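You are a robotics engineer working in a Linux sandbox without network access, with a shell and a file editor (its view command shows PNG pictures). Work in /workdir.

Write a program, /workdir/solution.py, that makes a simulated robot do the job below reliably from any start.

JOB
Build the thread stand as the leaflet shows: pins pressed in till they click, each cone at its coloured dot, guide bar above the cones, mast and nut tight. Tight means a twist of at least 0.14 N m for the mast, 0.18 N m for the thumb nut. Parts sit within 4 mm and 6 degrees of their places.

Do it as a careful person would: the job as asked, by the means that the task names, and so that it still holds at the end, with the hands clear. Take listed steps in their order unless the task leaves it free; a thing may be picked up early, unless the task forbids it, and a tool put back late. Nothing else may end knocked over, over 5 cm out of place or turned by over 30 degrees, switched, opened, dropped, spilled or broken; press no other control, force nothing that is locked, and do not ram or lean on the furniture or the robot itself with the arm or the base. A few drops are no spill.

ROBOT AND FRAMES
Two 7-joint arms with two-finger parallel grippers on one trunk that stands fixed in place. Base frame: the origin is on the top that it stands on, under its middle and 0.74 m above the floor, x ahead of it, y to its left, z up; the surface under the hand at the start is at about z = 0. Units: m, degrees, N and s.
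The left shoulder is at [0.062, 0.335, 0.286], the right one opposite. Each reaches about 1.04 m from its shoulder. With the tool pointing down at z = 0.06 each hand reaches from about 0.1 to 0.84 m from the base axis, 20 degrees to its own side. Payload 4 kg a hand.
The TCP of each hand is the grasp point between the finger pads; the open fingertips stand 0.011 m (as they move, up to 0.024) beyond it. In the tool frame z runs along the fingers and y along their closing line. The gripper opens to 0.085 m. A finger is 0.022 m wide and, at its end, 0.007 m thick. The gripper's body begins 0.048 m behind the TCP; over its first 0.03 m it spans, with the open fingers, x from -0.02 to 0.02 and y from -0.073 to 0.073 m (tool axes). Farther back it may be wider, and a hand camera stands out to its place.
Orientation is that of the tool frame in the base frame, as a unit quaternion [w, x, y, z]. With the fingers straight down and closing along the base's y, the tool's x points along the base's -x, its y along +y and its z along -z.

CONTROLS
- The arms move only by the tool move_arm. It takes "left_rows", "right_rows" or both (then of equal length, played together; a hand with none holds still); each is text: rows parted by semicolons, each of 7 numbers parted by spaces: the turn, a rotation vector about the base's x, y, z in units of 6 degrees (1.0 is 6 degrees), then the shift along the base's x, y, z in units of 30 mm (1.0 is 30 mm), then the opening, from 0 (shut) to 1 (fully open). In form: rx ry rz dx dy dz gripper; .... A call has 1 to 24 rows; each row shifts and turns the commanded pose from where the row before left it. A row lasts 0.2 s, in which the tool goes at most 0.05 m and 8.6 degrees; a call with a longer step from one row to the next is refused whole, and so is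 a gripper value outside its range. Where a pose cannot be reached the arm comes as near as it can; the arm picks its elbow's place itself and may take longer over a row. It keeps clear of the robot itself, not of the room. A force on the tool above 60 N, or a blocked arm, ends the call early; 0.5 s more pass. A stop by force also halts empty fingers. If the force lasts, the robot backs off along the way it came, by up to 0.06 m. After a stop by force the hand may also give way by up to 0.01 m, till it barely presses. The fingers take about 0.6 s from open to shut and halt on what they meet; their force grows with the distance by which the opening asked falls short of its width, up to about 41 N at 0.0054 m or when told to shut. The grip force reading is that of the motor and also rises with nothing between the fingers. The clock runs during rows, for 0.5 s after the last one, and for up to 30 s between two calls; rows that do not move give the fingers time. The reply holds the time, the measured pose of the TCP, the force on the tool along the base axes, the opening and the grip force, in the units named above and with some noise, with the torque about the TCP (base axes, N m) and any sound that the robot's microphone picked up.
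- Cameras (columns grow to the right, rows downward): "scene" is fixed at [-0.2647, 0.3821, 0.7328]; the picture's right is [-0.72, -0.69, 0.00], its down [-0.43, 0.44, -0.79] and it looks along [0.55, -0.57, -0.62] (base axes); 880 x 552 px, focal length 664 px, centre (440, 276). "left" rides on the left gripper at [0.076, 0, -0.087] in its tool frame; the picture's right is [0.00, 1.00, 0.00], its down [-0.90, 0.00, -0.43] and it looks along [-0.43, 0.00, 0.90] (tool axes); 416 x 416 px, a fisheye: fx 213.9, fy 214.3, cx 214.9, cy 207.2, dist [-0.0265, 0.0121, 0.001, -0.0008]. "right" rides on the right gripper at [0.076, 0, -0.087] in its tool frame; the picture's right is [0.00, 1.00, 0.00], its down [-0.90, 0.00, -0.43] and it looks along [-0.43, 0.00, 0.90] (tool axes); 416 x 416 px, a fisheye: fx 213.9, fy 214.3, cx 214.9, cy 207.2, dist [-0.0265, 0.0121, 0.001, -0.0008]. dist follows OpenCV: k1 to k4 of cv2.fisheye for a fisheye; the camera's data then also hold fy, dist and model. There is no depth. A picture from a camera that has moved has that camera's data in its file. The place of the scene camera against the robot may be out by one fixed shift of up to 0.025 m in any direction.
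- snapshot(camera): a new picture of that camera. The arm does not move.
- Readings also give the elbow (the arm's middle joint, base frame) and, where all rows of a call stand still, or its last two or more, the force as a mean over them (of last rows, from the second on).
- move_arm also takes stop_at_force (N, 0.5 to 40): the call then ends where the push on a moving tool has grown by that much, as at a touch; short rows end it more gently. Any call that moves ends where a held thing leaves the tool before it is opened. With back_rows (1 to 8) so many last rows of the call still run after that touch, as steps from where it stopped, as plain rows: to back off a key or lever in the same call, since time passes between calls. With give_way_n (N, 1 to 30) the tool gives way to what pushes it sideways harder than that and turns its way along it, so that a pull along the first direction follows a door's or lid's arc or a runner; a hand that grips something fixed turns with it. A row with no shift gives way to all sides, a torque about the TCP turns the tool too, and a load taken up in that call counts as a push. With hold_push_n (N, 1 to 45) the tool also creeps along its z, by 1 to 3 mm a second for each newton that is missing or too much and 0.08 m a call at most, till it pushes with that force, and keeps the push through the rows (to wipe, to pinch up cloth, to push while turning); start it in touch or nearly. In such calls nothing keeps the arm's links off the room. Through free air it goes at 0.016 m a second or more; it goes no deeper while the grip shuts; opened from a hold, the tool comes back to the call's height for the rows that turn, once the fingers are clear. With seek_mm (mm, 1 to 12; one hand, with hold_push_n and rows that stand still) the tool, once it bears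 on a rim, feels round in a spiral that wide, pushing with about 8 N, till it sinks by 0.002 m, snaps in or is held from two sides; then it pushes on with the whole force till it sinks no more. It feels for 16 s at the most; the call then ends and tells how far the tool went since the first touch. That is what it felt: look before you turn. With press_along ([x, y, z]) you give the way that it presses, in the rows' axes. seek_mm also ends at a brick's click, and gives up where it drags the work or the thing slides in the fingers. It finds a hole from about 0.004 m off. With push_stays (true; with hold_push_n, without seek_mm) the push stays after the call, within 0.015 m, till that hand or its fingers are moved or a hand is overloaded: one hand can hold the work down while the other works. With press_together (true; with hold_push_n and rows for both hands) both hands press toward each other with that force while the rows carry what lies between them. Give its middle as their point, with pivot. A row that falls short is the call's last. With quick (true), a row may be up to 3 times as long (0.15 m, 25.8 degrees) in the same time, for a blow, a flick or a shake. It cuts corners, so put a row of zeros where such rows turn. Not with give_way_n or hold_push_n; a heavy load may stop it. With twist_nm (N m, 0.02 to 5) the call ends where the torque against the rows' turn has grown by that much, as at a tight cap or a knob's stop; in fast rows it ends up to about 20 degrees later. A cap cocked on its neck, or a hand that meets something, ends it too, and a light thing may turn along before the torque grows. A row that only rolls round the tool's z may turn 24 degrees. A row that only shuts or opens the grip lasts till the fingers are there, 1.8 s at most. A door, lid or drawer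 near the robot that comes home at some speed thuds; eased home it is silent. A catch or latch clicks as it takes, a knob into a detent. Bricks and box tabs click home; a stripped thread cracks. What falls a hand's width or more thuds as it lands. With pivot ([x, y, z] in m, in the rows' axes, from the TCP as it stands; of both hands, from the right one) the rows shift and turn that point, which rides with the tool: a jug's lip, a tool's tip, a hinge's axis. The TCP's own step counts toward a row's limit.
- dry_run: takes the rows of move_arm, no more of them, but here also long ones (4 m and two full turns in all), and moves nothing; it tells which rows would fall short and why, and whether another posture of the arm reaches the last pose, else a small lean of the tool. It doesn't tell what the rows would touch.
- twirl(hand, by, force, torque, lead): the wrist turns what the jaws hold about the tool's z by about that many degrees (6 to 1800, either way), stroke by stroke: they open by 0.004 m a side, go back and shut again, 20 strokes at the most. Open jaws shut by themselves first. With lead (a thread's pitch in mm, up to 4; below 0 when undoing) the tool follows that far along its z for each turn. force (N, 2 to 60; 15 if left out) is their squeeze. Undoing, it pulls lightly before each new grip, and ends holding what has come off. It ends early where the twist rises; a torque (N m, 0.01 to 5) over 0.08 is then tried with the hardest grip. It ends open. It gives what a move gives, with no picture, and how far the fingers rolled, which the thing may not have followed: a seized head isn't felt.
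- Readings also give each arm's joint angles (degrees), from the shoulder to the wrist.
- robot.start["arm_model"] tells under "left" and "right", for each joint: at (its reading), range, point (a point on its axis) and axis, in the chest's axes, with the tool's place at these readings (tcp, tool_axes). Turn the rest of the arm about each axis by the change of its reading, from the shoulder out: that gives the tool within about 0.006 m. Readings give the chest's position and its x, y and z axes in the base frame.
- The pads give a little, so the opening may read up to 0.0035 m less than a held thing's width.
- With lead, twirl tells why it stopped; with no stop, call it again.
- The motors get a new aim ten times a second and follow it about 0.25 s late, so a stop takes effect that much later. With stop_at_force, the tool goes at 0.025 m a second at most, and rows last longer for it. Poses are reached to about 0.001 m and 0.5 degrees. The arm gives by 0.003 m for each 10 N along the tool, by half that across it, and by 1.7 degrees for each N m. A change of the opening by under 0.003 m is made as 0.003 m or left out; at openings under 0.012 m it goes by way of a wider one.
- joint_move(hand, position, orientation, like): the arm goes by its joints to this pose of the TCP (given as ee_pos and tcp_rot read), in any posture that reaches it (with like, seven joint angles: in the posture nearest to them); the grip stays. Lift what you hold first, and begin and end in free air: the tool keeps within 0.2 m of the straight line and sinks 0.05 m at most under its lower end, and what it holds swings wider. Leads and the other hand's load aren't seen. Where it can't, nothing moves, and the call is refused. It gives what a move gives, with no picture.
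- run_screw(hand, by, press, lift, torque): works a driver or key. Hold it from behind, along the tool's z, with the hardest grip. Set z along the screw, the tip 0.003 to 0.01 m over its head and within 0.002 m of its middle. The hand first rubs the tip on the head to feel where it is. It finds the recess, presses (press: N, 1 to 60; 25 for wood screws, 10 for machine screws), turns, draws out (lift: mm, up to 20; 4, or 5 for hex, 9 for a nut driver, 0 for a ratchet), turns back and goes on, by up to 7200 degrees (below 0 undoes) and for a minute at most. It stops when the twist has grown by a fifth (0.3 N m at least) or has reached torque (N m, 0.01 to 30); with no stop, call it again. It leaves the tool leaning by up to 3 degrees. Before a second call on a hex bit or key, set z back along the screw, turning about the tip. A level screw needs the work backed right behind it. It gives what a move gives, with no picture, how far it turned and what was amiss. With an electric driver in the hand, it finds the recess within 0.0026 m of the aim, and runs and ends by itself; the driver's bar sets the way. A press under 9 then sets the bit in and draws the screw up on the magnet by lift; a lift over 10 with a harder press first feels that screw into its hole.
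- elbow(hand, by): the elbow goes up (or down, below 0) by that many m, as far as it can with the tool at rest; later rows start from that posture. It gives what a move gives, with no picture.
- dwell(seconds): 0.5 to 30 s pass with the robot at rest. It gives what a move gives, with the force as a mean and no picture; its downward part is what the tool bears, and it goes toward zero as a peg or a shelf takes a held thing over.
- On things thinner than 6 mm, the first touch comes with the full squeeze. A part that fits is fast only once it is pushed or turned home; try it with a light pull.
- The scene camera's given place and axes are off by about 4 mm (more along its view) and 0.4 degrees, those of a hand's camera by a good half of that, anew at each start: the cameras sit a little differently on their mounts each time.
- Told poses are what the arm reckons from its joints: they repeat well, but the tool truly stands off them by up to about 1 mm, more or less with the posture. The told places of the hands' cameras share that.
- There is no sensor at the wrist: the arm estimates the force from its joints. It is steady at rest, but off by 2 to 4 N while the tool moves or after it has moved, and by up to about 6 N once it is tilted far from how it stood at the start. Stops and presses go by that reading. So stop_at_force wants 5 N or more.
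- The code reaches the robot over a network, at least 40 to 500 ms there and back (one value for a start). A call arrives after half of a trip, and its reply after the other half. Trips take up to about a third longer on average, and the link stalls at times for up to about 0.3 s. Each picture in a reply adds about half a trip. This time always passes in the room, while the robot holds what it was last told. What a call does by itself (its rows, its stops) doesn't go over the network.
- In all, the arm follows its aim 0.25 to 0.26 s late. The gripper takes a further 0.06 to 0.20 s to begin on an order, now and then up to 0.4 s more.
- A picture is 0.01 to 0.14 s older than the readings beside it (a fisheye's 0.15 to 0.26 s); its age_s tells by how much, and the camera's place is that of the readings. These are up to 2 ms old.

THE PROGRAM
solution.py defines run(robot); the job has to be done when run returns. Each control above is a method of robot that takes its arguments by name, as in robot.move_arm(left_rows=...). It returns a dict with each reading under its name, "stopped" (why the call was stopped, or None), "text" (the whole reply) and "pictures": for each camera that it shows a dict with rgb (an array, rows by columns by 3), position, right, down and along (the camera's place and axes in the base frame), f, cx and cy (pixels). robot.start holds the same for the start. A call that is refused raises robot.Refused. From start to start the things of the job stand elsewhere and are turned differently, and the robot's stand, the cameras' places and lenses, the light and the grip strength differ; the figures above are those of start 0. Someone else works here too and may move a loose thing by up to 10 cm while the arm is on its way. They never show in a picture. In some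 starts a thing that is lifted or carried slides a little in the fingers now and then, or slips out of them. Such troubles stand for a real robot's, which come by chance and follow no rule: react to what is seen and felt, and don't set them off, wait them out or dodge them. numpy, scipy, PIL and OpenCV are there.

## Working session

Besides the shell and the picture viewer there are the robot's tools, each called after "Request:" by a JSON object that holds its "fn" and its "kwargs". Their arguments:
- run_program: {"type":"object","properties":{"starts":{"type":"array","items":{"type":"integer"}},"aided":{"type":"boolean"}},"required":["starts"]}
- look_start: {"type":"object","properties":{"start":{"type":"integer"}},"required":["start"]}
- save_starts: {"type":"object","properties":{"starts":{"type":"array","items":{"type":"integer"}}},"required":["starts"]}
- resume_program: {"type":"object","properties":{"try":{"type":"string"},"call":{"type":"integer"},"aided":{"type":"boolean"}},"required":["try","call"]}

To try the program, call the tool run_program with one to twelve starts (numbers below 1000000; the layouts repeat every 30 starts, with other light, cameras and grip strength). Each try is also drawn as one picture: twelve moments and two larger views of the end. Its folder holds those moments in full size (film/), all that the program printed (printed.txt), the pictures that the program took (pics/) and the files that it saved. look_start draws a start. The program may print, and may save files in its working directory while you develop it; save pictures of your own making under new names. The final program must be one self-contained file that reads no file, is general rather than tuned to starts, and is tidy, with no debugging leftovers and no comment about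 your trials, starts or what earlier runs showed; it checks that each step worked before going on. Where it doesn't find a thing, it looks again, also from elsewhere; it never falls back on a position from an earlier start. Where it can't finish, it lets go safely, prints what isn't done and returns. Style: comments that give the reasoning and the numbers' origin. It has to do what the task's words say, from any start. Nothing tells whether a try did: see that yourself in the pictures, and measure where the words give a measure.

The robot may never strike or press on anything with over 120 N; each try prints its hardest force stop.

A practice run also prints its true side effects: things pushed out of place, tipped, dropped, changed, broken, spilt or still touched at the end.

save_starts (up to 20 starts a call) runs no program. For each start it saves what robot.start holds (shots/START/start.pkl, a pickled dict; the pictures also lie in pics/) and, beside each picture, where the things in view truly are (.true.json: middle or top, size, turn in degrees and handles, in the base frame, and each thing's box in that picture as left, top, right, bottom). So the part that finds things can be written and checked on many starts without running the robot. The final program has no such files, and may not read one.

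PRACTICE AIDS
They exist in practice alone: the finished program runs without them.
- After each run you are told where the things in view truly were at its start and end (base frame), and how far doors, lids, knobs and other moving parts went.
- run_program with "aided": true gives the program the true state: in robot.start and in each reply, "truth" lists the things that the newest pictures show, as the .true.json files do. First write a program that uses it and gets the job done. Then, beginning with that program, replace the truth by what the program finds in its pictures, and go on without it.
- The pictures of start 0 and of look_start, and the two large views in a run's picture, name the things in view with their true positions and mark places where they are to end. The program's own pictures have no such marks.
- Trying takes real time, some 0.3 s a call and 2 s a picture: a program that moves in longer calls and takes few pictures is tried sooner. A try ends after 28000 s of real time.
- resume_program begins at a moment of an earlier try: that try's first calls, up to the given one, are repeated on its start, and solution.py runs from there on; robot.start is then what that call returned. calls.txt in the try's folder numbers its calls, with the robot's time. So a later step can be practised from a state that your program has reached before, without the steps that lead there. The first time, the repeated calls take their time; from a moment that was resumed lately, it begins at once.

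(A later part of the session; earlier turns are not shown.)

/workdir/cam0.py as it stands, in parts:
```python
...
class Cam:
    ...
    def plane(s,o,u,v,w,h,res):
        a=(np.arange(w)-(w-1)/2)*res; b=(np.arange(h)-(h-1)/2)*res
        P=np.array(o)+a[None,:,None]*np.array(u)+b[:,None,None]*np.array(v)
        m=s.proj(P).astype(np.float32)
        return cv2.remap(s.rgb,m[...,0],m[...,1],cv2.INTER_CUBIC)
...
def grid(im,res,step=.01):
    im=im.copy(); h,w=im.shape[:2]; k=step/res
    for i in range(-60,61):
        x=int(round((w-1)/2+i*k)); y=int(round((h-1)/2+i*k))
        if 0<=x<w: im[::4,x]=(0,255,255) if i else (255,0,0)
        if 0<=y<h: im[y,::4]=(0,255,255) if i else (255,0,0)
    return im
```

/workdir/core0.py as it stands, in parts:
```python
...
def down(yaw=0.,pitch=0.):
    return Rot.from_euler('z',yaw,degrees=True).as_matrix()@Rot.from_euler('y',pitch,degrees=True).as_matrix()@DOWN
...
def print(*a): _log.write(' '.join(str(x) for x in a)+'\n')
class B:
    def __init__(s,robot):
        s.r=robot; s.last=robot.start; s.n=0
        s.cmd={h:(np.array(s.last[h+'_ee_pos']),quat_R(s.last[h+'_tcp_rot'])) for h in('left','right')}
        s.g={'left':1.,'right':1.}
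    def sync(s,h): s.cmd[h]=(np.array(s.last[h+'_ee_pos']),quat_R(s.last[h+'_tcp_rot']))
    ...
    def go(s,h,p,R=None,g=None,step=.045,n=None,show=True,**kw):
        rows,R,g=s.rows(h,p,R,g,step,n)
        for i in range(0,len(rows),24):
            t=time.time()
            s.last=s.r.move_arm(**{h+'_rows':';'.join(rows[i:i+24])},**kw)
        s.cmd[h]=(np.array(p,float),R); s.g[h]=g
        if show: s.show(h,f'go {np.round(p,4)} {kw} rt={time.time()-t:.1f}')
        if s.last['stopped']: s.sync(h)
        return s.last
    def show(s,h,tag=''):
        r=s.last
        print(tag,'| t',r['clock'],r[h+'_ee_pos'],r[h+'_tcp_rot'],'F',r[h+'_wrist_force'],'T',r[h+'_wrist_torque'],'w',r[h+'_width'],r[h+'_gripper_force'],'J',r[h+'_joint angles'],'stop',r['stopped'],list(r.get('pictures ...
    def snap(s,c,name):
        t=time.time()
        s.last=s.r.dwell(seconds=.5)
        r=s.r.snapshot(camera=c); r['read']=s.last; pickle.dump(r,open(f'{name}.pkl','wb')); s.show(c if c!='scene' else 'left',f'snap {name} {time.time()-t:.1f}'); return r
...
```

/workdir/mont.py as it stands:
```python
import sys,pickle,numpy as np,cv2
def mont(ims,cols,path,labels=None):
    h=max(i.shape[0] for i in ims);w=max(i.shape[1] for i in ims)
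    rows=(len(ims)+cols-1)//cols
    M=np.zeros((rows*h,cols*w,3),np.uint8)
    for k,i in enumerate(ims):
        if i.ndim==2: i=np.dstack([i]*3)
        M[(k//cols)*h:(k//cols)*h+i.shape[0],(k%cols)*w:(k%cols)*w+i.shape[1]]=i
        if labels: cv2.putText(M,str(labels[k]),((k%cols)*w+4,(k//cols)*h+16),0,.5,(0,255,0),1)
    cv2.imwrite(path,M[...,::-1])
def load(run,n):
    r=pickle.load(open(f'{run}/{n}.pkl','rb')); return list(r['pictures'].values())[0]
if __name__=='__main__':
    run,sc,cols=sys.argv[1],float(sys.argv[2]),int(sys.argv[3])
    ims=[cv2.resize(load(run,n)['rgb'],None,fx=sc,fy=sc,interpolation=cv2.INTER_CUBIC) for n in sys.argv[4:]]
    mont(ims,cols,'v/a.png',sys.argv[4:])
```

View /workdir/v/a.png

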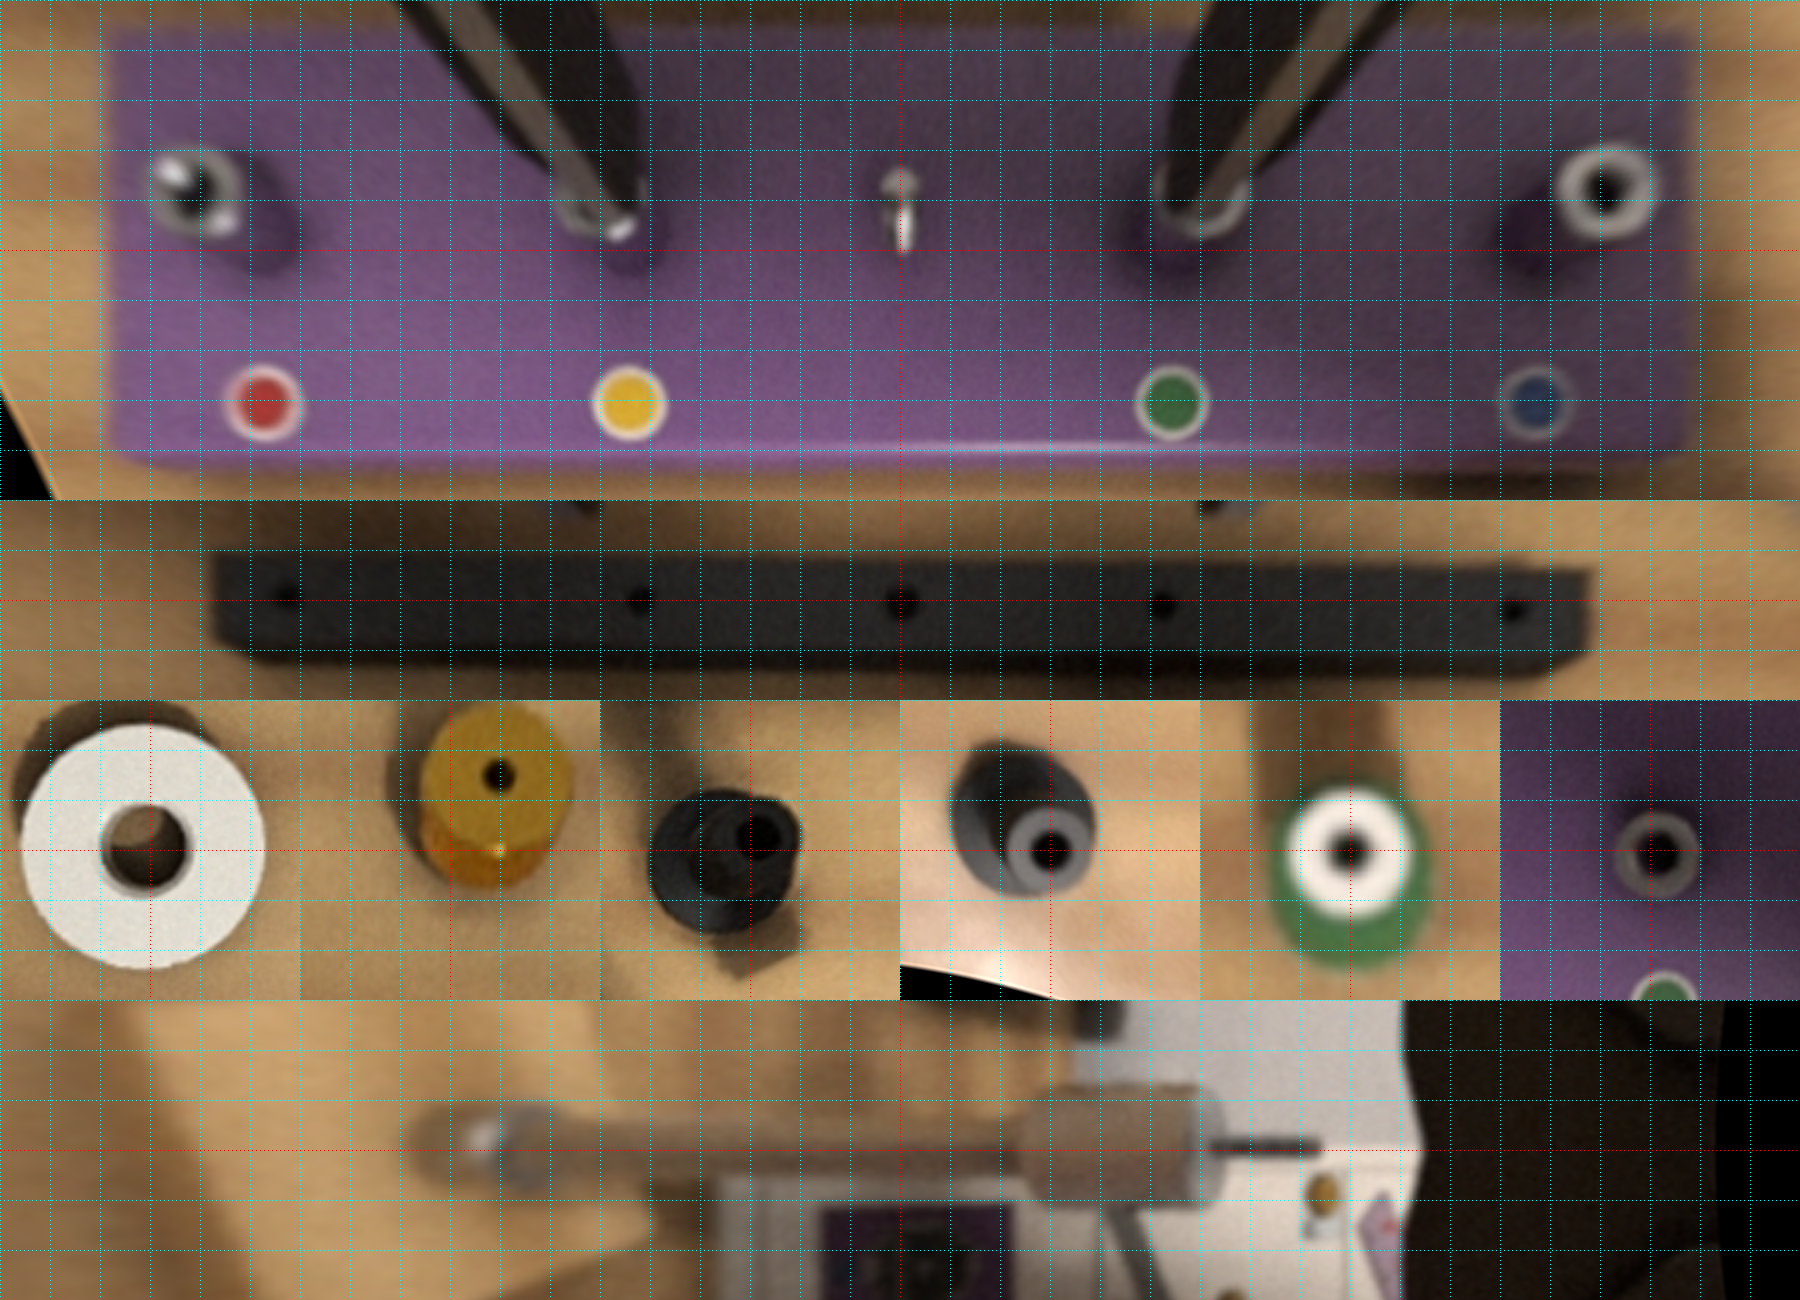

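```bash
cd /workdir && python3 - <<'E'
s=open('core0.py').read()
s=s.replace("        if s.last['stopped']: s.sync(h)\n","        if s.last['stopped'] or kw or np.linalg.norm(s.cmd[h][0]-s.last[h+'_ee_pos'])>.004: s.sync(h)\n")
s=s.replace("'stop',r['stopped'],list(r.get('pictures',{})))","'stop',r['stopped'],[l for l in r['text'].split('\\n') if not l.startswith(('left_','right_','chest','clock'))])")
s+='''
    def grip(s,h,g,n=1):
        s.last=s.r.move_arm(**{h+'_rows':';'.join([f'0 0 0 0 0 0 {g}']*n)}); s.g[h]=g; s.show(h,f'grip {g}')
    def still(s,h,n=5,**kw):
        s.last=s.r.move_arm(**{h+'_rows':';'.join([f'0 0 0 0 0 0 {s.g[h]}']*n)},**kw); s.show(h,f'still {kw}'); s.sync(h)
    def jm(s,h,p,R,like=None):
        q=Rot.from_matrix(R).as_quat(); kw={} if like is None else {'like':list(like)}
        t=time.time()
        try: s.last=s.r.joint_move(hand=h,position=list(map(float,p)),orientation=[q[3],q[0],q[1],q[2]],**kw)
        except s.r.Refused as e: print('refused',e); return False
        s.cmd[h]=(np.array(p,float),R); s.show(h,f'jm {p} {like} {time.time()-t:.1f}'); return True
    def twirl(s,h,**kw):
        t=time.time(); s.last=s.r.twirl(hand=h,**kw); s.sync(h); s.show(h,f'twirl {kw} {time.time()-t:.1f}'); s.g[h]=round(s.last[h+'_width']/.085,3)
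'''
open('core0.py','w').write(s)
E
cat core0.py > solution.py; cat >> solution.py <<'E'
def run(robot):
    b=B(robot)
    b.go('left',[.40,.15,.30],down(0))
    b.jm('left',[.30,.06,.25],down(-100,-50))
    b.go('left',[.27,-.03,.06],down(-100,-60)); b.snap('left','a')
    b.go('right',[.409,-.285,.26],down(0),g=.6)
    b.go('right',[.409,-.285,.155]); b.snap('right','b')
    b.grip('right',0); b.snap('right','c')
    b.go('right',[.409,-.285,.22],step=.01); b.snap('right','d')
    b.go('right',[.245,-.135,.22]); b.snap('right','e'); b.snap('left','f')
    b.go('right',[.245,-.135,.178]); b.snap('right','g'); b.snap('left','h')
    b.go('right',[.245,-.135,.155],step=.002,stop_at_force=6); b.snap('right','i'); b.snap('left','j')
    b.twirl('right',by=360,force=15,lead=1.0,torque=.2); b.snap('right','k'); b.snap('left','l')
    b.twirl('right',by=1800,force=15,lead=1.0,torque=.2); b.snap('right','m'); b.snap('left','n')
E
```

```text
(no output)
```

Request:
{"fn": "run_program", "kwargs": {"starts": [0], "aided": true}}

```text
start 0: the program ran to its end; ended at 178 s after 40 calls; force stops 0; side effects: none; picture: runs/005_start0/film.png
truly, at the start (base frame, m): thread stand base middle [0.245, -0.135, 0.015], turned -90.0 degrees; cone seat middle [0.364, 0.034, 0.007], turned 3.0 degrees; thread cone middle [0.368, -0.571, 0.031], turned 122.0 degrees; spool cap middle [0.162, -0.007, 0.008], turned -55.0 degrees; cone seat middle [0.362, 0.188, 0.007], turned 100.0 degrees; thread cone middle [0.186, -0.42, 0.031], turned -45.0 degrees; spool cap middle [0.072, -0.099, 0.008], turned 70.0 degrees; cone seat middle [0.253, 0.136, 0.007], turned -102.0 degrees; thread cone middle [0.371, -0.415, 0.031], turned -117.0 degrees; spool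 cap middle [0.429, 0.19, 0.008], turned -54.0 degrees; cone seat middle [0.14, 0.082, 0.007], turned -57.0 degrees; thread cone middle [0.279, -0.483, 0.031], turned -69.0 degrees; spool cap middle [0.121, -0.186, 0.008], turned 146.0 degrees; guide bar middle [0.328, -0.205, 0.006], turned -91.0 degrees; mast middle [0.409, -0.285, 0.098], turned 164.0 degrees; spool pin middle [0.413, -0.036, 0.053], turned -178.0 degrees
truly, at the end (base frame, m): thread stand base middle [0.245, -0.135, 0.015], turned -90.0 degrees; cone seat middle [0.364, 0.034, 0.007], turned 3.0 degrees; thread cone middle [0.368, -0.571, 0.031], turned 122.0 degrees; spool cap middle [0.162, -0.007, 0.008], turned -55.0 degrees; cone seat middle [0.362, 0.188, 0.007], turned 100.0 degrees; thread cone middle [0.186, -0.42, 0.031], turned -45.0 degrees; spool cap middle [0.072, -0.099, 0.008], turned 70.0 degrees; cone seat middle [0.253, 0.136, 0.007], turned -102.0 degrees; thread cone middle [0.371, -0.415, 0.031], turned -117.0 degrees; spool cap middle [0.429, 0.19, 0.008], turned -54.0 degrees; cone seat middle [0.14, 0.082, 0.007], turned -57.0 degrees; thread cone middle [0.279, -0.483, 0.031], turned -69.0 degrees; spool cap middle [0.121, -0.186, 0.008], turned 146.0 degrees; guide bar middle [0.328, -0.205, 0.006], turned -91.0 degrees; mast middle [0.245, -0.135, 0.103], turned -175.0 degrees; spool pin middle [0.413, -0.036, 0.053], turned -178.0 degrees
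```

```bash
cd /workdir; grep -v '^snap' runs/005_start0/log.txt; grep '^snap [ikm]' runs/005_start0/log.txt;  python3 mont.py runs/005_start0 1.0 4 c d e g i m f h j l n a
```

```text
go [0.4  0.15 0.3 ] {} rt=1.0 | t 1.8 [0.3994, 0.1502, 0.2999] [0.001, 0.0, 1.0, -0.001] F [1.9, -0.3, -0.5] T [0.08, 0.17, 0.03] w 0.0851 0.0 J [6.8, 13.0, -26.1, 94.6, 5.9, 73.6, 146.1] stop None ["left joints allow a turn about the tool's z of: [30.0, -330.0]"]
jm [0.3, 0.06, 0.25] None 6.0 | t 12.1 [0.2997, 0.0604, 0.2499] [0.273, 0.694, 0.581, -0.324] F [-0.2, 1.3, -1.8] T [-0.21, -0.01, 0.09] w 0.0851 0.1 J [8.0, 12.4, 1.3, 130.0, -61.3, 61.4, -43.8] stop None []
go [ 0.27 -0.03  0.06] {} rt=1.7 | t 14.6 [0.2712, -0.0301, 0.0596] [0.321, 0.662, 0.559, -0.382] F [-0.4, 1.4, -1.5] T [-0.01, -0.22, 0.12] w 0.0851 0.0 J [18.5, 56.2, -2.5, 137.7, -108.2, 61.3, 15.9] stop None ["left joints allow a turn about the tool's z of: [170.0, -270.0]"]
go [ 0.409 -0.285  0.26 ] {} rt=1.6 | t 18.1 [0.4095, -0.2851, 0.2605] [0.0, 0.001, 1.0, -0.001] F [-0.5, -1.0, -0.4] T [0.3, -0.22, -0.09] w 0.0513 0.1 J [50.0, 11.4, 51.4, 106.9, -9.6, 66.2, -175.4] stop None ["right joints allow a turn about the tool's z of: [0.0, -360.0]"]
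go [ 0.409 -0.285  0.155] {} rt=0.9 | t 19.3 [0.4095, -0.2856, 0.1544] [-0.001, 0.001, 1.0, -0.001] F [-1.7, 0.0, 0.9] T [0.09, -0.35, 0.08] w 0.0513 0.0 J [42.4, 21.9, 46.2, 118.1, -21.0, 48.5, -164.2] stop None ["right joints allow a turn about the tool's z of: [70.0, -360.0]"]
grip 0 | t 21.8 [0.4091, -0.2856, 0.1546] [0.0, 0.001, 1.0, 0.0] F [-2.1, 0.3, 1.1] T [0.07, -0.42, 0.12] w 0.0244 40.9 J [42.5, 21.7, 46.3, 118.2, -20.9, 48.3, -164.1] stop None ["right joints allow a turn about the tool's z of: [70.0, -360.0]"]
go [ 0.409 -0.285  0.22 ] {} rt=2.1 | t 25.0 [0.4092, -0.2854, 0.2199] [0.001, 0.001, 1.0, 0.0] F [0.4, -0.6, -2.0] T [0.12, 0.02, -0.16] w 0.0244 41.0 J [47.6, 14.8, 50.2, 111.8, -13.2, 59.2, -171.6] stop None ["right joints allow a turn about the tool's z of: [60.0, -360.0]"]
go [ 0.245 -0.135  0.22 ] {} rt=2.1 | t 28.4 [0.2441, -0.1345, 0.2201] [0.002, 0.0, 1.0, 0.0] F [-0.7, -1.5, -1.0] T [0.38, -0.18, -0.03] w 0.0244 41.4 J [118.7, 39.1, 113.0, 124.7, -36.8, 76.0, -169.9] stop None ["right joints allow a turn about the tool's z of: [10.0, -360.0]"]
go [ 0.245 -0.135  0.178] {} rt=0.8 | t 31.7 [0.2457, -0.1351, 0.1778] [0.001, 0.0, 1.0, 0.0] F [-0.2, -2.0, -2.1] T [0.29, -0.05, 0.07] w 0.0244 40.6 J [111.7, 46.6, 109.6, 129.7, -45.0, 75.4, -160.2] stop None ["right joints allow a turn about the tool's z of: [0.0, -360.0]"]
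go [ 0.245 -0.135  0.155] {'stop_at_force': 6} rt=2.3 | t 36.6 [0.245, -0.1349, 0.1628] [0.0, 0.001, 1.0, 0.0] F [-1.3, -0.8, 0.6] T [0.2, -0.08, 0.11] w 0.0239 40.6 J [110.3, 47.5, 107.2, 131.3, -47.2, 73.6, -158.8] stop stopped in row 9 (right hand): the force on the tool changed by as much as was asked; the commanded pose now lies on the row's line, as far along as the tool got ["right joints allow a turn about the tool's z of: [40.0, -360.0]", "stopped in row 9 (right hand): the force on the tool changed by as much as was asked; the commanded pose now lies on the row's line, as far along as the tool got"]
twirl {'by': 360, 'force': 15, 'lead': 1.0, 'torque': 0.2} 36.6 | t 82.8 [0.2442, -0.135, 0.162] [-0.001, -0.001, 1.0, 0.001] F [-1.2, -2.0, 0.6] T [0.46, -0.26, -0.01] w 0.0361 0.0 J [113.0, 37.1, 99.7, 131.6, -41.9, 63.1, -168.8] stop None ['fingers rolled: 360.0', 'strokes: 3']
twirl {'by': 1800, 'force': 15, 'lead': 1.0, 'torque': 0.2} 73.8 | t 175.5 [0.2455, -0.1347, 0.1585] [-0.001, 0.986, 0.168, -0.006] F [-0.6, -0.1, 1.4] T [-0.02, -0.06, -0.18] w 0.0361 0.0 J [83.0, 9.6, 42.8, 130.7, -10.1, 43.3, -13.8] stop None ['fingers rolled: 700.0', 'strokes: 5']
snap i 1.7 | t 37.7 [0.245, -0.1349, 0.1628] [0.0, 0.001, 1.0, 0.0] F [-1.3, -0.8, 0.7] T [0.2, -0.1, 0.1] w 0.0239 41.1 J [110.4, 47.5, 107.2, 131.3, -47.2, 73.6, -158.9] stop None []
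snap k 1.3 | t 83.9 [0.2442, -0.135, 0.162] [-0.001, -0.001, 1.0, 0.001] F [-1.2, -2.1, 0.5] T [0.47, -0.25, -0.01] w 0.0361 0.1 J [113.0, 37.0, 99.7, 131.6, -41.9, 63.1, -168.8] stop None []
snap m 1.5 | t 176.6 [0.2455, -0.1347, 0.1585] [-0.001, 0.986, 0.168, -0.006] F [-0.6, -0.2, 1.5] T [-0.01, -0.07, -0.18] w 0.0361 0.0 J [83.0, 9.6, 42.8, 130.7, -10.1, 43.3, -13.8] stop None []
```

View /workdir/v/a.png

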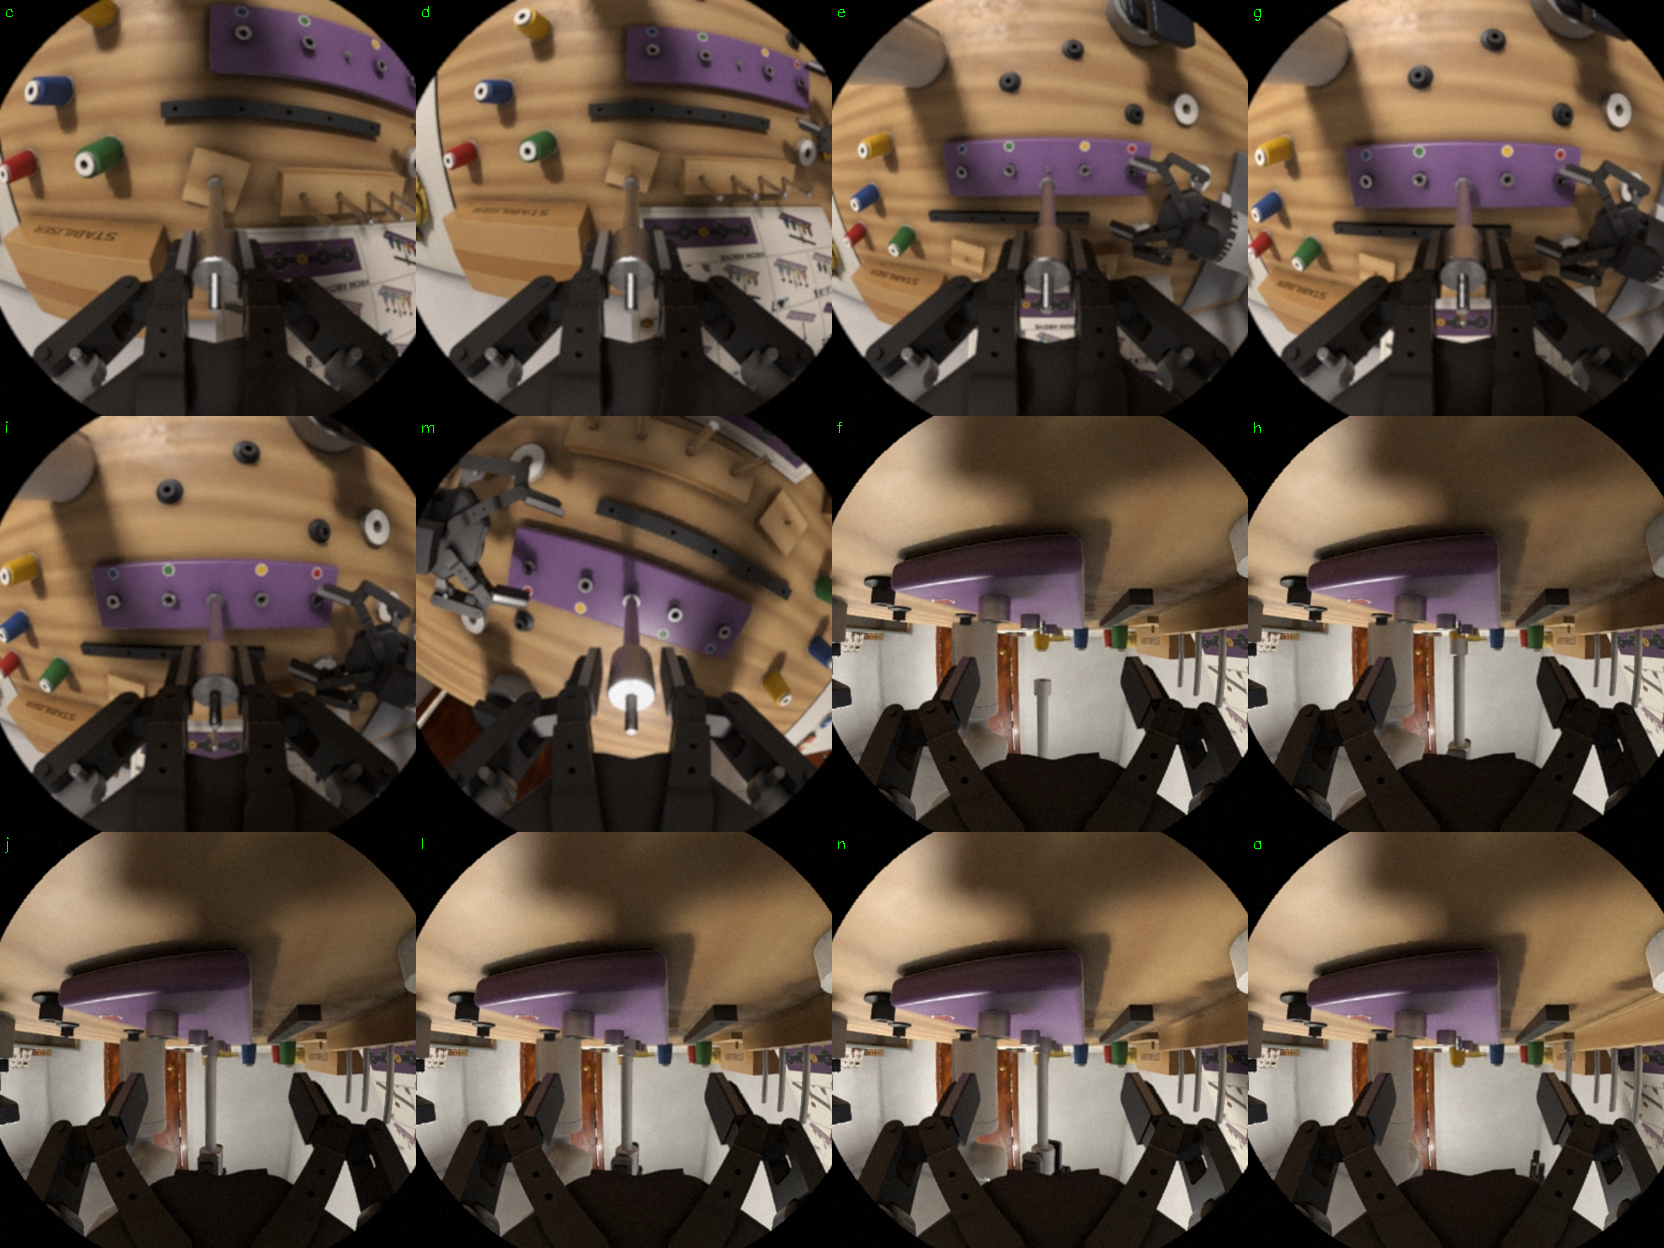

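```bash
cd /workdir && tail -12 runs/005_start0/calls.txt; python3 - <<'E'
s=open('core0.py').read()
s=s.replace("s.g={'left':1.,'right':1.}","s.g={h:round(min(1,s.last[h+'_width']/.085),3) for h in ('left','right')}")
s=s.replace("if not l.startswith(('left_','right_','chest','clock'))]","if not l.startswith(('left_','right_','chest','clock','left joints','right joints','stopped in'))],[k+str(v) for k,v in r.items() if k.startswith(('left_','right_')) and k.split('_',1)[1] not in ('ee_pos','tcp_rot','wrist_force','wrist_torque','width','gripper_force','joint angles','elbow')]")
open('core0.py','w').write(s)
E
cat core0.py > solution.py; cat >> solution.py <<'E'
def run(robot):
    b=B(robot)
    print(robot.start['text'])
    b.go('left',[.27,.05,.25]); b.jm('left',[.35,.2,.3],down(0))
    b.twirl('right',by=120,force=15,lead=1.0,torque=.2); print(b.last['text'])
    p,R=b.cmd['right']
    b.grip('right',0)
    for k in range(1,9):
        b.go('right',p,R@Rot.from_euler('z',1.5*k,degrees=True).as_matrix())
        b.last=robot.dwell(seconds=.5); print('  tz',b.last['right_wrist_torque'])
    b.snap('right','a')
    b.grip('right',.6); b.snap('right','b')
    b.go('right',p+[0,0,.12]); b.jm('right',[.35,-.45,.3],down(0))
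    # pin
    b.go('left',[.413,-.036,.2],down(0),g=.35)
    b.go('left',[.413,-.036,.10]); b.snap('left','c')
    b.grip('left',0); b.snap('left','d')
    b.go('left',[.413,-.036,.13],step=.005)
    b.go('left',[.413,-.036,.16]); b.snap('left','e')
    b.go('left',[.245,-.0125,.16],down(-90)); b.snap('left','f')
    b.go('left',[.245,-.0125,.13]); b.snap('left','g')
    b.go('left',[.245,-.0125,.095],step=.002,stop_at_force=6); b.snap('left','h')
    for f in (8,14,20,26,32,40):
        b.still('left',8,hold_push_n=f)
    b.snap('left','i')
    b.grip('left',.35); b.go('left',[.245,-.0125,.16]); b.snap('left','j')
E
```

```text
29 39.0 s dwell
30 39.1 s snapshot
31 82.8 s twirl
32 83.9 s dwell
33 84.0 s snapshot
34 85.1 s dwell
35 85.2 s snapshot
36 175.5 s twirl
37 176.6 s dwell
38 176.7 s snapshot
39 177.8 s dwell
40 177.9 s snapshot
```

Request:
{"fn": "resume_program", "kwargs": {"try": "runs/005_start0", "call": 36, "aided": true}}

```text
start 0: the program ran to its end; ended at 254 s after 63 calls; force stops 0; side effects: none; picture: runs/006_start0/film.png
truly, at the start (base frame, m): thread stand base middle [0.245, -0.135, 0.015], turned -90.0 degrees; cone seat middle [0.364, 0.034, 0.007], turned 3.0 degrees; thread cone middle [0.368, -0.571, 0.031], turned 122.0 degrees; spool cap middle [0.162, -0.007, 0.008], turned -55.0 degrees; cone seat middle [0.362, 0.188, 0.007], turned 100.0 degrees; thread cone middle [0.186, -0.42, 0.031], turned -45.0 degrees; spool cap middle [0.072, -0.099, 0.008], turned 70.0 degrees; cone seat middle [0.253, 0.136, 0.007], turned -102.0 degrees; thread cone middle [0.371, -0.415, 0.031], turned -117.0 degrees; spool cap middle [0.429, 0.19, 0.008], turned -54.0 degrees; cone seat middle [0.14, 0.082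, 0.007], turned -57.0 degrees; thread cone middle [0.279, -0.483, 0.031], turned -69.0 degrees; spool cap middle [0.121, -0.186, 0.008], turned 146.0 degrees; guide bar middle [0.328, -0.205, 0.006], turned -91.0 degrees; mast middle [0.409, -0.285, 0.098], turned 164.0 degrees; spool pin middle [0.413, -0.036, 0.053], turned -178.0 degrees
truly, at the end (base frame, m): thread stand base middle [0.245, -0.135, 0.015], turned -90.0 degrees; cone seat middle [0.364, 0.034, 0.007], turned 3.0 degrees; thread cone middle [0.368, -0.571, 0.031], turned 122.0 degrees; spool cap middle [0.162, -0.007, 0.008], turned -55.0 degrees; cone seat middle [0.362, 0.188, 0.007], turned 100.0 degrees; thread cone middle [0.186, -0.42, 0.031], turned -45.0 degrees; spool cap middle [0.072, -0.099, 0.008], turned 70.0 degrees; cone seat middle [0.253, 0.136, 0.007], turned -102.0 degrees; thread cone middle [0.371, -0.415, 0.031], turned -117.0 degrees; spool cap middle [0.429, 0.19, 0.008], turned -54.0 degrees; cone seat middle [0.14, 0.082, 0.007], turned -57.0 degrees; thread cone middle [0.279, -0.483, 0.031], turned -69.0 degrees; spool cap middle [0.121, -0.186, 0.008], turned 146.0 degrees; guide bar middle [0.328, -0.205, 0.006], turned -91.0 degrees; mast middle [0.245, -0.135, 0.103], turned 53.0 degrees; spool pin middle [0.413, -0.036, 0.053], turned -178.0 degrees
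```

```bash
cd /workdir; grep -v '^snap\|^left_\|^right_\|^chest' runs/006_start0/log.txt | cut -c1-330; ls runs/006_start0; cat runs/006_start0/printed.txt | tail
```

```text
clock: 175.5
fingers rolled: 700.0
strokes: 5
go [0.27 0.05 0.25] {} rt=1.1 | t 177.2 [0.2694, 0.0503, 0.2494] [0.32, 0.663, 0.559, -0.381] F [-1.0, 0.7, -2.5] T [-0.16, -0.18, 0.22] w 0.0851 0.1 J [4.7, 16.6, 1.6, 137.9, -70.5, 66.1, -27.9] stop None [] []
jm [0.35, 0.2, 0.3] None 5.1 | t 186.1 [0.35, 0.1998, 0.2998] [0.001, 0.0, 1.0, 0.001] F [1.7, 0.7, -0.3] T [0.01, 0.1, -0.08] w 0.0851 0.0 J [132.2, -30.1, 77.6, 106.9, 29.8, 81.5, 118.6] stop None [] []
twirl {'by': 120, 'force': 15, 'lead': 1.0, 'torque': 0.2} 8.9 | t 194.3 [0.2445, -0.1361, 0.1581] [-0.007, -0.639, 0.769, 0.002] F [-0.8, -1.5, 0.3] T [0.2, -0.18, -0.1] w 0.0361 0.0 J [77.8, 9.0, 36.5, 130.7, -8.4, 43.1, -136.0] stop None ['fingers rolled: 120.0', 'strokes: 2'] ['left_mean force[1.36, 0.48, -0.05]', 'right_mea
clock: 194.3
fingers rolled: 120.0
strokes: 2
grip 0 | t 195.5 [0.2448, -0.1362, 0.1582] [-0.006, -0.639, 0.769, 0.002] F [1.2, -2.1, 0.4] T [0.23, -0.11, -0.12] w 0.0239 41.0 J [77.8, 9.0, 36.6, 130.7, -8.2, 43.0, -136.1] stop None [] ['left_mean force[1.42, 0.39, -0.1]', 'right_mean force[0.23, -1.79, 0.54]']
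go [ 0.2445 -0.1361  0.1581] {} rt=0.9 | t 196.3 [0.2448, -0.1361, 0.1582] [-0.007, -0.629, 0.777, 0.001] F [1.9, -2.5, 0.9] T [0.09, -0.14, -0.07] w 0.0239 41.4 J [78.1, 9.0, 36.7, 130.7, -8.2, 43.0, -137.6] stop None [] []
  tz [0.11, -0.16, -0.07]
go [ 0.2445 -0.1361  0.1581] {} rt=0.8 | t 198.2 [0.2449, -0.1363, 0.1582] [-0.006, -0.619, 0.785, 0.002] F [-0.8, -1.0, 0.9] T [-0.09, -0.38, 0.03] w 0.0239 40.8 J [78.1, 9.0, 37.0, 130.7, -8.4, 43.0, -138.7] stop None [] []
  tz [-0.09, -0.35, 0.03]
go [ 0.2445 -0.1361  0.1581] {} rt=0.9 | t 200.1 [0.2447, -0.136, 0.1581] [-0.006, -0.609, 0.793, 0.001] F [0.0, -3.3, 0.9] T [0.15, -0.33, 0.02] w 0.0239 40.9 J [78.5, 9.0, 37.2, 130.8, -8.2, 43.0, -140.6] stop None [] []
  tz [0.16, -0.34, 0.02]
go [ 0.2445 -0.1361  0.1581] {} rt=0.8 | t 201.9 [0.2449, -0.1362, 0.1581] [-0.006, -0.598, 0.801, 0.002] F [-2.1, -3.1, 1.5] T [0.21, -0.51, 0.0] w 0.0239 40.8 J [78.5, 9.0, 37.4, 130.8, -8.4, 43.0, -141.7] stop None [] []
  tz [0.24, -0.5, 0.0]
go [ 0.2445 -0.1361  0.1581] {} rt=0.8 | t 203.8 [0.2446, -0.136, 0.1581] [-0.006, -0.588, 0.809, 0.0] F [0.4, -4.2, 0.2] T [0.35, -0.22, -0.09] w 0.0239 41.3 J [79.0, 9.0, 37.6, 130.8, -8.3, 43.0, -143.5] stop None [] []
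  tz [0.34, -0.2, -0.08]
go [ 0.2445 -0.1361  0.1581] {} rt=0.8 | t 205.7 [0.2448, -0.1362, 0.1581] [-0.005, -0.579, 0.815, 0.001] F [-1.1, -1.2, 0.5] T [0.03, -0.29, -0.07] w 0.0239 40.7 J [78.9, 9.0, 37.8, 130.8, -8.5, 43.0, -144.4] stop None [] []
  tz [0.04, -0.29, -0.04]
go [ 0.2445 -0.1361  0.1581] {} rt=1.0 | t 207.6 [0.2447, -0.1361, 0.1581] [-0.006, -0.567, 0.824, 0.001] F [-0.7, -2.3, -0.6] T [0.12, -0.3, -0.09] w 0.0239 40.9 J [79.2, 9.1, 38.0, 130.8, -8.5, 43.0, -146.1] stop None [] []
  tz [0.16, -0.26, -0.07]
go [ 0.2445 -0.1361  0.1581] {} rt=0.8 | t 209.5 [0.2448, -0.1362, 0.1581] [-0.006, -0.554, 0.832, 0.001] F [-1.9, -1.5, 1.3] T [0.14, -0.34, -0.09] w 0.0239 41.4 J [79.3, 9.1, 38.3, 130.9, -8.6, 43.0, -147.7] stop None [] []
  tz [0.18, -0.25, -0.11]
grip 0.6 | t 213.1 [0.2449, -0.1358, 0.1581] [-0.007, -0.554, 0.832, 0.006] F [-1.0, -2.0, -0.3] T [0.41, -0.23, -0.1] w 0.0513 0.1 J [78.8, 9.1, 38.2, 130.8, -9.4, 43.0, -146.7] stop None [] ['left_mean force[1.36, 0.46, -0.09]', 'right_mean force[-1.22, -1.59, 0.42]']
go [ 0.2445 -0.1361  0.2781] {} rt=0.7 | t 215.5 [0.2446, -0.1363, 0.2784] [-0.005, -0.554, 0.832, 0.006] F [-1.0, -1.5, 1.3] T [0.37, -0.13, -0.09] w 0.0513 0.0 J [82.4, -4.7, 34.7, 115.9, 2.0, 68.4, -161.1] stop None [] []
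jm [0.35, -0.45, 0.3] None 2.2 | t 218.9 [0.3501, -0.4502, 0.2998] [0.001, 0.001, 1.0, 0.002] F [-1.1, -1.0, 1.8] T [0.31, -0.01, -0.08] w 0.0513 0.1 J [59.5, 11.0, 96.4, 107.7, -11.6, 73.9, -139.9] stop None [] []
go [ 0.413 -0.036  0.2  ] {} rt=1.3 | t 220.8 [0.3956, 0.0299, 0.2276] [0.0, 0.0, 1.0, -0.001] F [1.1, 1.7, -0.1] T [-0.09, 0.13, -0.06] w 0.0297 0.1 J [175.4, -49.8, 93.8, 93.9, 50.0, 84.4, 94.1] stop None ['left hand out of reach, approached as far as the arm can: row 5 (row 5: joint 1 at its end (1 is at the shoulder); short 
go [ 0.413 -0.036  0.1  ] {} rt=0.5 | t 221.6 [0.3976, 0.0294, 0.2257] [0.0, 0.0, 1.0, -0.001] F [0.5, 1.5, -0.4] T [-0.18, -0.04, -0.1] w 0.0297 0.2 J [175.5, -50.1, 94.1, 93.7, 50.2, 84.3, 94.3] stop None ['left hand out of reach, approached as far as the arm can: row 1 (row 1: joint 1 at its end (1 is at the shoulder); short 
grip 0 | t 224.0 [0.3977, 0.0295, 0.2257] [0.001, -0.004, 1.0, -0.001] F [1.0, 1.1, 0.2] T [-0.05, 0.04, 0.05] w 0.0 33.4 J [175.5, -50.0, 94.2, 93.8, 50.2, 84.2, 93.8] stop None [] ['left_mean force[0.9, 1.21, 0.09]', 'right_mean force[-0.83, -1.76, 1.19]']
go [ 0.413 -0.036  0.13 ] {} rt=0.8 | t 226.3 [0.399, 0.0274, 0.2221] [0.004, -0.004, 1.0, -0.005] F [0.2, 0.7, 0.2] T [-0.08, -0.14, -0.15] w 0.0 32.9 J [175.4, -52.9, 90.9, 94.3, 53.4, 86.0, 91.2] stop None ['left hand out of reach, approached as far as the arm can: row 2 (row 2: joint 1 at its end (1 is at the shoulder); shor
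go [ 0.413 -0.036  0.16 ] {} rt=0.6 | t 227.1 [0.3997, 0.0266, 0.2216] [0.004, -0.004, 1.0, -0.005] F [1.1, 0.7, 0.2] T [-0.07, 0.01, -0.14] w 0.0 33.2 J [175.6, -52.9, 91.1, 94.1, 53.4, 86.1, 91.2] stop None ['left hand out of reach, approached as far as the arm can: row 1 (row 1: joint 1 at its end (1 is at the shoulder); shor
go [ 0.245  -0.0125  0.16  ] {} rt=0.8 | t 229.2 [0.3915, 0.0255, 0.2176] [0.003, 0.035, 0.999, -0.009] F [1.9, 1.4, 0.8] T [0.02, 0.15, 0.06] w 0.0 32.4 J [175.4, -51.1, 93.0, 95.8, 51.7, 83.0, 95.9] stop None ['left hand out of reach, approached as far as the arm can: row 1 (row 1: joint 1 at its end (1 is at the shoulder); sh
go [ 0.245  -0.0125  0.13  ] {} rt=0.7 | t 231.3 [0.3893, 0.025, 0.2169] [0.003, 0.034, 0.999, -0.01] F [1.8, 1.2, 0.7] T [-0.08, 0.15, -0.07] w 0.0 33.0 J [175.5, -49.7, 94.6, 96.2, 50.4, 81.4, 96.6] stop None ['left hand out of reach, approached as far as the arm can: row 1 (row 1: joint 1 at its end (1 is at the shoulder); sh
go [ 0.245  -0.0125  0.095 ] {'stop_at_force': 6} rt=0.6 | t 243.3 [0.354, 0.0189, 0.1823] [0.01, 0.023, 0.999, -0.031] F [1.3, 1.5, -0.6] T [-0.16, 0.04, -0.08] w 0.0 33.1 J [175.5, -49.2, 95.7, 105.9, 52.5, 72.0, 88.2] stop None [] []
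still {'hold_push_n': 8} | t 245.5 [0.3547, 0.0191, 0.1761] [0.013, 0.019, 0.999, -0.033] F [0.4, 1.2, 1.2] T [-0.19, -0.25, 0.0] w 0.0 32.3 J [175.5, -49.4, 96.3, 106.9, 53.4, 70.8, 87.0] stop None ['left hand out of reach, approached as far as the arm can: row 2 (row 2: joint 1 at its end (1 is at the shoulder); short by 0.0 m
still {'hold_push_n': 14} | t 246.3 [0.3568, 0.0191, 0.1748] [0.013, 0.019, 0.999, -0.034] F [-0.7, 0.1, 0.0] T [0.08, -0.36, 0.0] w 0.0 32.5 J [175.4, -50.5, 95.4, 106.7, 54.5, 71.7, 86.4] stop None ['left hand out of reach, approached as far as the arm can: row 1 (row 1: joint 1 at its end (1 is at the shoulder); short by 0.0 
still {'hold_push_n': 20} | t 247.1 [0.3581, 0.019, 0.1739] [0.013, 0.019, 0.999, -0.034] F [0.6, 0.2, 0.4] T [0.13, -0.08, -0.06] w 0.0 32.5 J [175.4, -50.7, 95.6, 106.7, 54.6, 71.6, 86.5] stop None ['left hand out of reach, approached as far as the arm can: row 1 (row 1: joint 1 at its end (1 is at the shoulder); short by 0.0 
still {'hold_push_n': 26} | t 247.9 [0.3588, 0.0191, 0.1723] [0.013, 0.019, 0.999, -0.034] F [1.1, 1.5, 0.5] T [-0.12, -0.08, 0.03] w 0.0 33.2 J [175.4, -51.6, 94.9, 106.6, 55.5, 72.4, 85.9] stop None ['left hand out of reach, approached as far as the arm can: row 1 (row 1: joint 1 at its end (1 is at the shoulder); short by 0.0
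still {'hold_push_n': 32} | t 248.7 [0.3603, 0.0191, 0.1711] [0.013, 0.019, 0.999, -0.034] F [-0.3, 1.5, 1.5] T [-0.02, -0.11, 0.0] w 0.0 32.7 J [175.4, -51.7, 95.0, 106.6, 55.6, 72.3, 86.0] stop None ['left hand out of reach, approached as far as the arm can: row 1 (row 1: joint 1 at its end (1 is at the shoulder); short by 0.0
still {'hold_push_n': 40} | t 249.5 [0.3617, 0.0191, 0.1702] [0.013, 0.019, 0.999, -0.033] F [0.1, 0.6, 0.2] T [0.02, -0.13, -0.05] w 0.0 32.6 J [175.4, -51.9, 95.2, 106.5, 55.8, 72.3, 86.1] stop None ['left hand out of reach, approached as far as the arm can: row 1 (row 1: joint 1 at its end (1 is at the shoulder); short by 0.0
grip 0.35 | t 252.1 [0.3617, 0.0191, 0.1702] [0.013, 0.019, 0.999, -0.033] F [0.2, 0.5, 0.2] T [0.0, -0.1, -0.05] w 0.0299 0.1 J [175.4, -51.9, 95.2, 106.5, 55.8, 72.3, 86.1] stop None [] ['left_mean force[0.15, 0.6, 0.2]', 'right_mean force[-0.91, -1.78, 1.14]']
go [ 0.245  -0.0125  0.16  ] {} rt=0.5 | t 252.8 [0.3617, 0.0191, 0.1703] [0.013, 0.019, 0.999, -0.033] F [0.1, 0.6, 0.2] T [0.02, -0.13, -0.04] w 0.0299 0.1 J [175.4, -51.9, 95.2, 106.5, 55.8, 72.3, 86.1] stop None ['left hand out of reach, approached as far as the arm can: row 1 (row 1: joint 1 at its end (1 is at the shoulder
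a.pkl
b.pkl
c.pkl
calls.txt
d.pkl
e.pkl
f.pkl
film
film.png
g.pkl
h.pkl
i.pkl
j.pkl
log.txt
pics
printed.txt
solution.py
```

```bash
cd /workdir && python3 - <<'E'
from cam0 import *; from mont import mont
X,Y,Z=np.eye(3)
ims=[];L=[]
for s in [1,3,8,10,12,16,19,26,27,4,7,23]:
    d=pickle.load(open(f'shots/{s}/start.pkl','rb'))
    c=Cam(d['pictures']['scene'])
    im=c.plane([.3,0,0],-Y,-X,620,400,.003)
    ims.append(grid(im,.003,.1)); L.append(s)
mont(ims,3,'v/a.png',L)
E
python3 - <<'E'
import pickle,numpy as np
from scipy.spatial.transform import Rotation as Rot
np.set_printoptions(precision=4,suppress=True)
for s in (0,5):
  d=pickle.load(open(f'/workdir/shots/{s}/start.pkl','rb'))
  for h in ('left','right'):
    m=d['arm_model'][h]; P=np.array(m['point']+[m['tcp']]); A=np.array(m['axis']); T=np.array(m['tool_axes']).T
    for i in range(7):
        R=Rot.from_rotvec(-A[i]/np.linalg.norm(A[i])*m['at'][i],degrees=True).as_matrix()
        P[i+1:]=(P[i+1:]-P[i])@R.T+P[i]; A[i+1:]=A[i+1:]@R.T; T=R@T
    print(h,P.round(4).tolist(),A.round(3).tolist(),T.round(3).tolist())
E
```

```text
left [[0.06, 0.33, -0.1283], [0.06, 0.3354, 0.0], [0.0599, 0.3418, 0.2104], [0.06, 0.3354, 0.4208], [0.0601, 0.329, 0.6292], [0.06, 0.3288, 0.7351], [0.06, 0.3287, 0.9026], [0.06, 0.3287, 1.0446]] [[0.0, 0.0, -1.0], [-0.0, 1.0, 0.0], [-0.0, -0.0, 1.0], [0.0, 1.0, 0.0], [-0.0, 0.0, 1.0], [0.0, 1.0, -0.0], [-0.0, 0.0, 1.0]] [[-1.0, 0.0, -0.0], [-0.0, -1.0, 0.0], [-0.0, 0.0, 1.0]]
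right [[0.06, -0.33, -0.1283], [0.06, -0.3354, -0.0], [0.06, -0.3417, 0.2104], [0.06, -0.3354, 0.4208], [0.0599, -0.329, 0.6292], [0.06, -0.3288, 0.7352], [0.06, -0.3286, 0.9027], [0.06, -0.3286, 1.0447]] [[0.0, 0.0, 1.0], [0.0, 1.0, 0.0], [0.0, -0.0, -1.0], [-0.0, 1.0, -0.0], [-0.0, -0.0, -1.0], [-0.0, 1.0, -0.0], [-0.0, -0.0, -1.0]] [[-1.0, 0.0, 0.0], [-0.0, -1.0, 0.0], [0.0, 0.0, 1.0]]
left [[0.06, 0.33, -0.1283], [0.06, 0.3354, 0.0], [0.06, 0.3417, 0.2104], [0.06, 0.3354, 0.4207], [0.06, 0.329, 0.6291], [0.0599, 0.3288, 0.7351], [0.0599, 0.3286, 0.9026], [0.0599, 0.3286, 1.0446]] [[0.0, 0.0, -1.0], [-0.0, 1.0, 0.0], [0.0, 0.0, 1.0], [-0.0, 1.0, -0.0], [0.0, -0.0, 1.0], [-0.0, 1.0, 0.0], [0.0, -0.0, 1.0]] [[-1.0, -0.0, 0.0], [0.0, -1.0, -0.0], [0.0, -0.0, 1.0]]
right [[0.06, -0.33, -0.1283], [0.0599, -0.3354, 0.0], [0.06, -0.3417, 0.2105], [0.06, -0.3353, 0.4208], [0.06, -0.3289, 0.6292], [0.0599, -0.3288, 0.7351], [0.0598, -0.3286, 0.9026], [0.0598, -0.3286, 1.0446]] [[0.0, 0.0, 1.0], [0.0, 1.0, 0.0], [0.0, -0.0, -1.0], [0.0, 1.0, -0.0], [-0.0, -0.0, -1.0], [-0.0, 1.0, -0.0], [-0.0, -0.0, -1.0]] [[-1.0, 0.0, 0.0], [-0.0, -1.0, 0.0], [0.0, 0.0, 1.0]]
```

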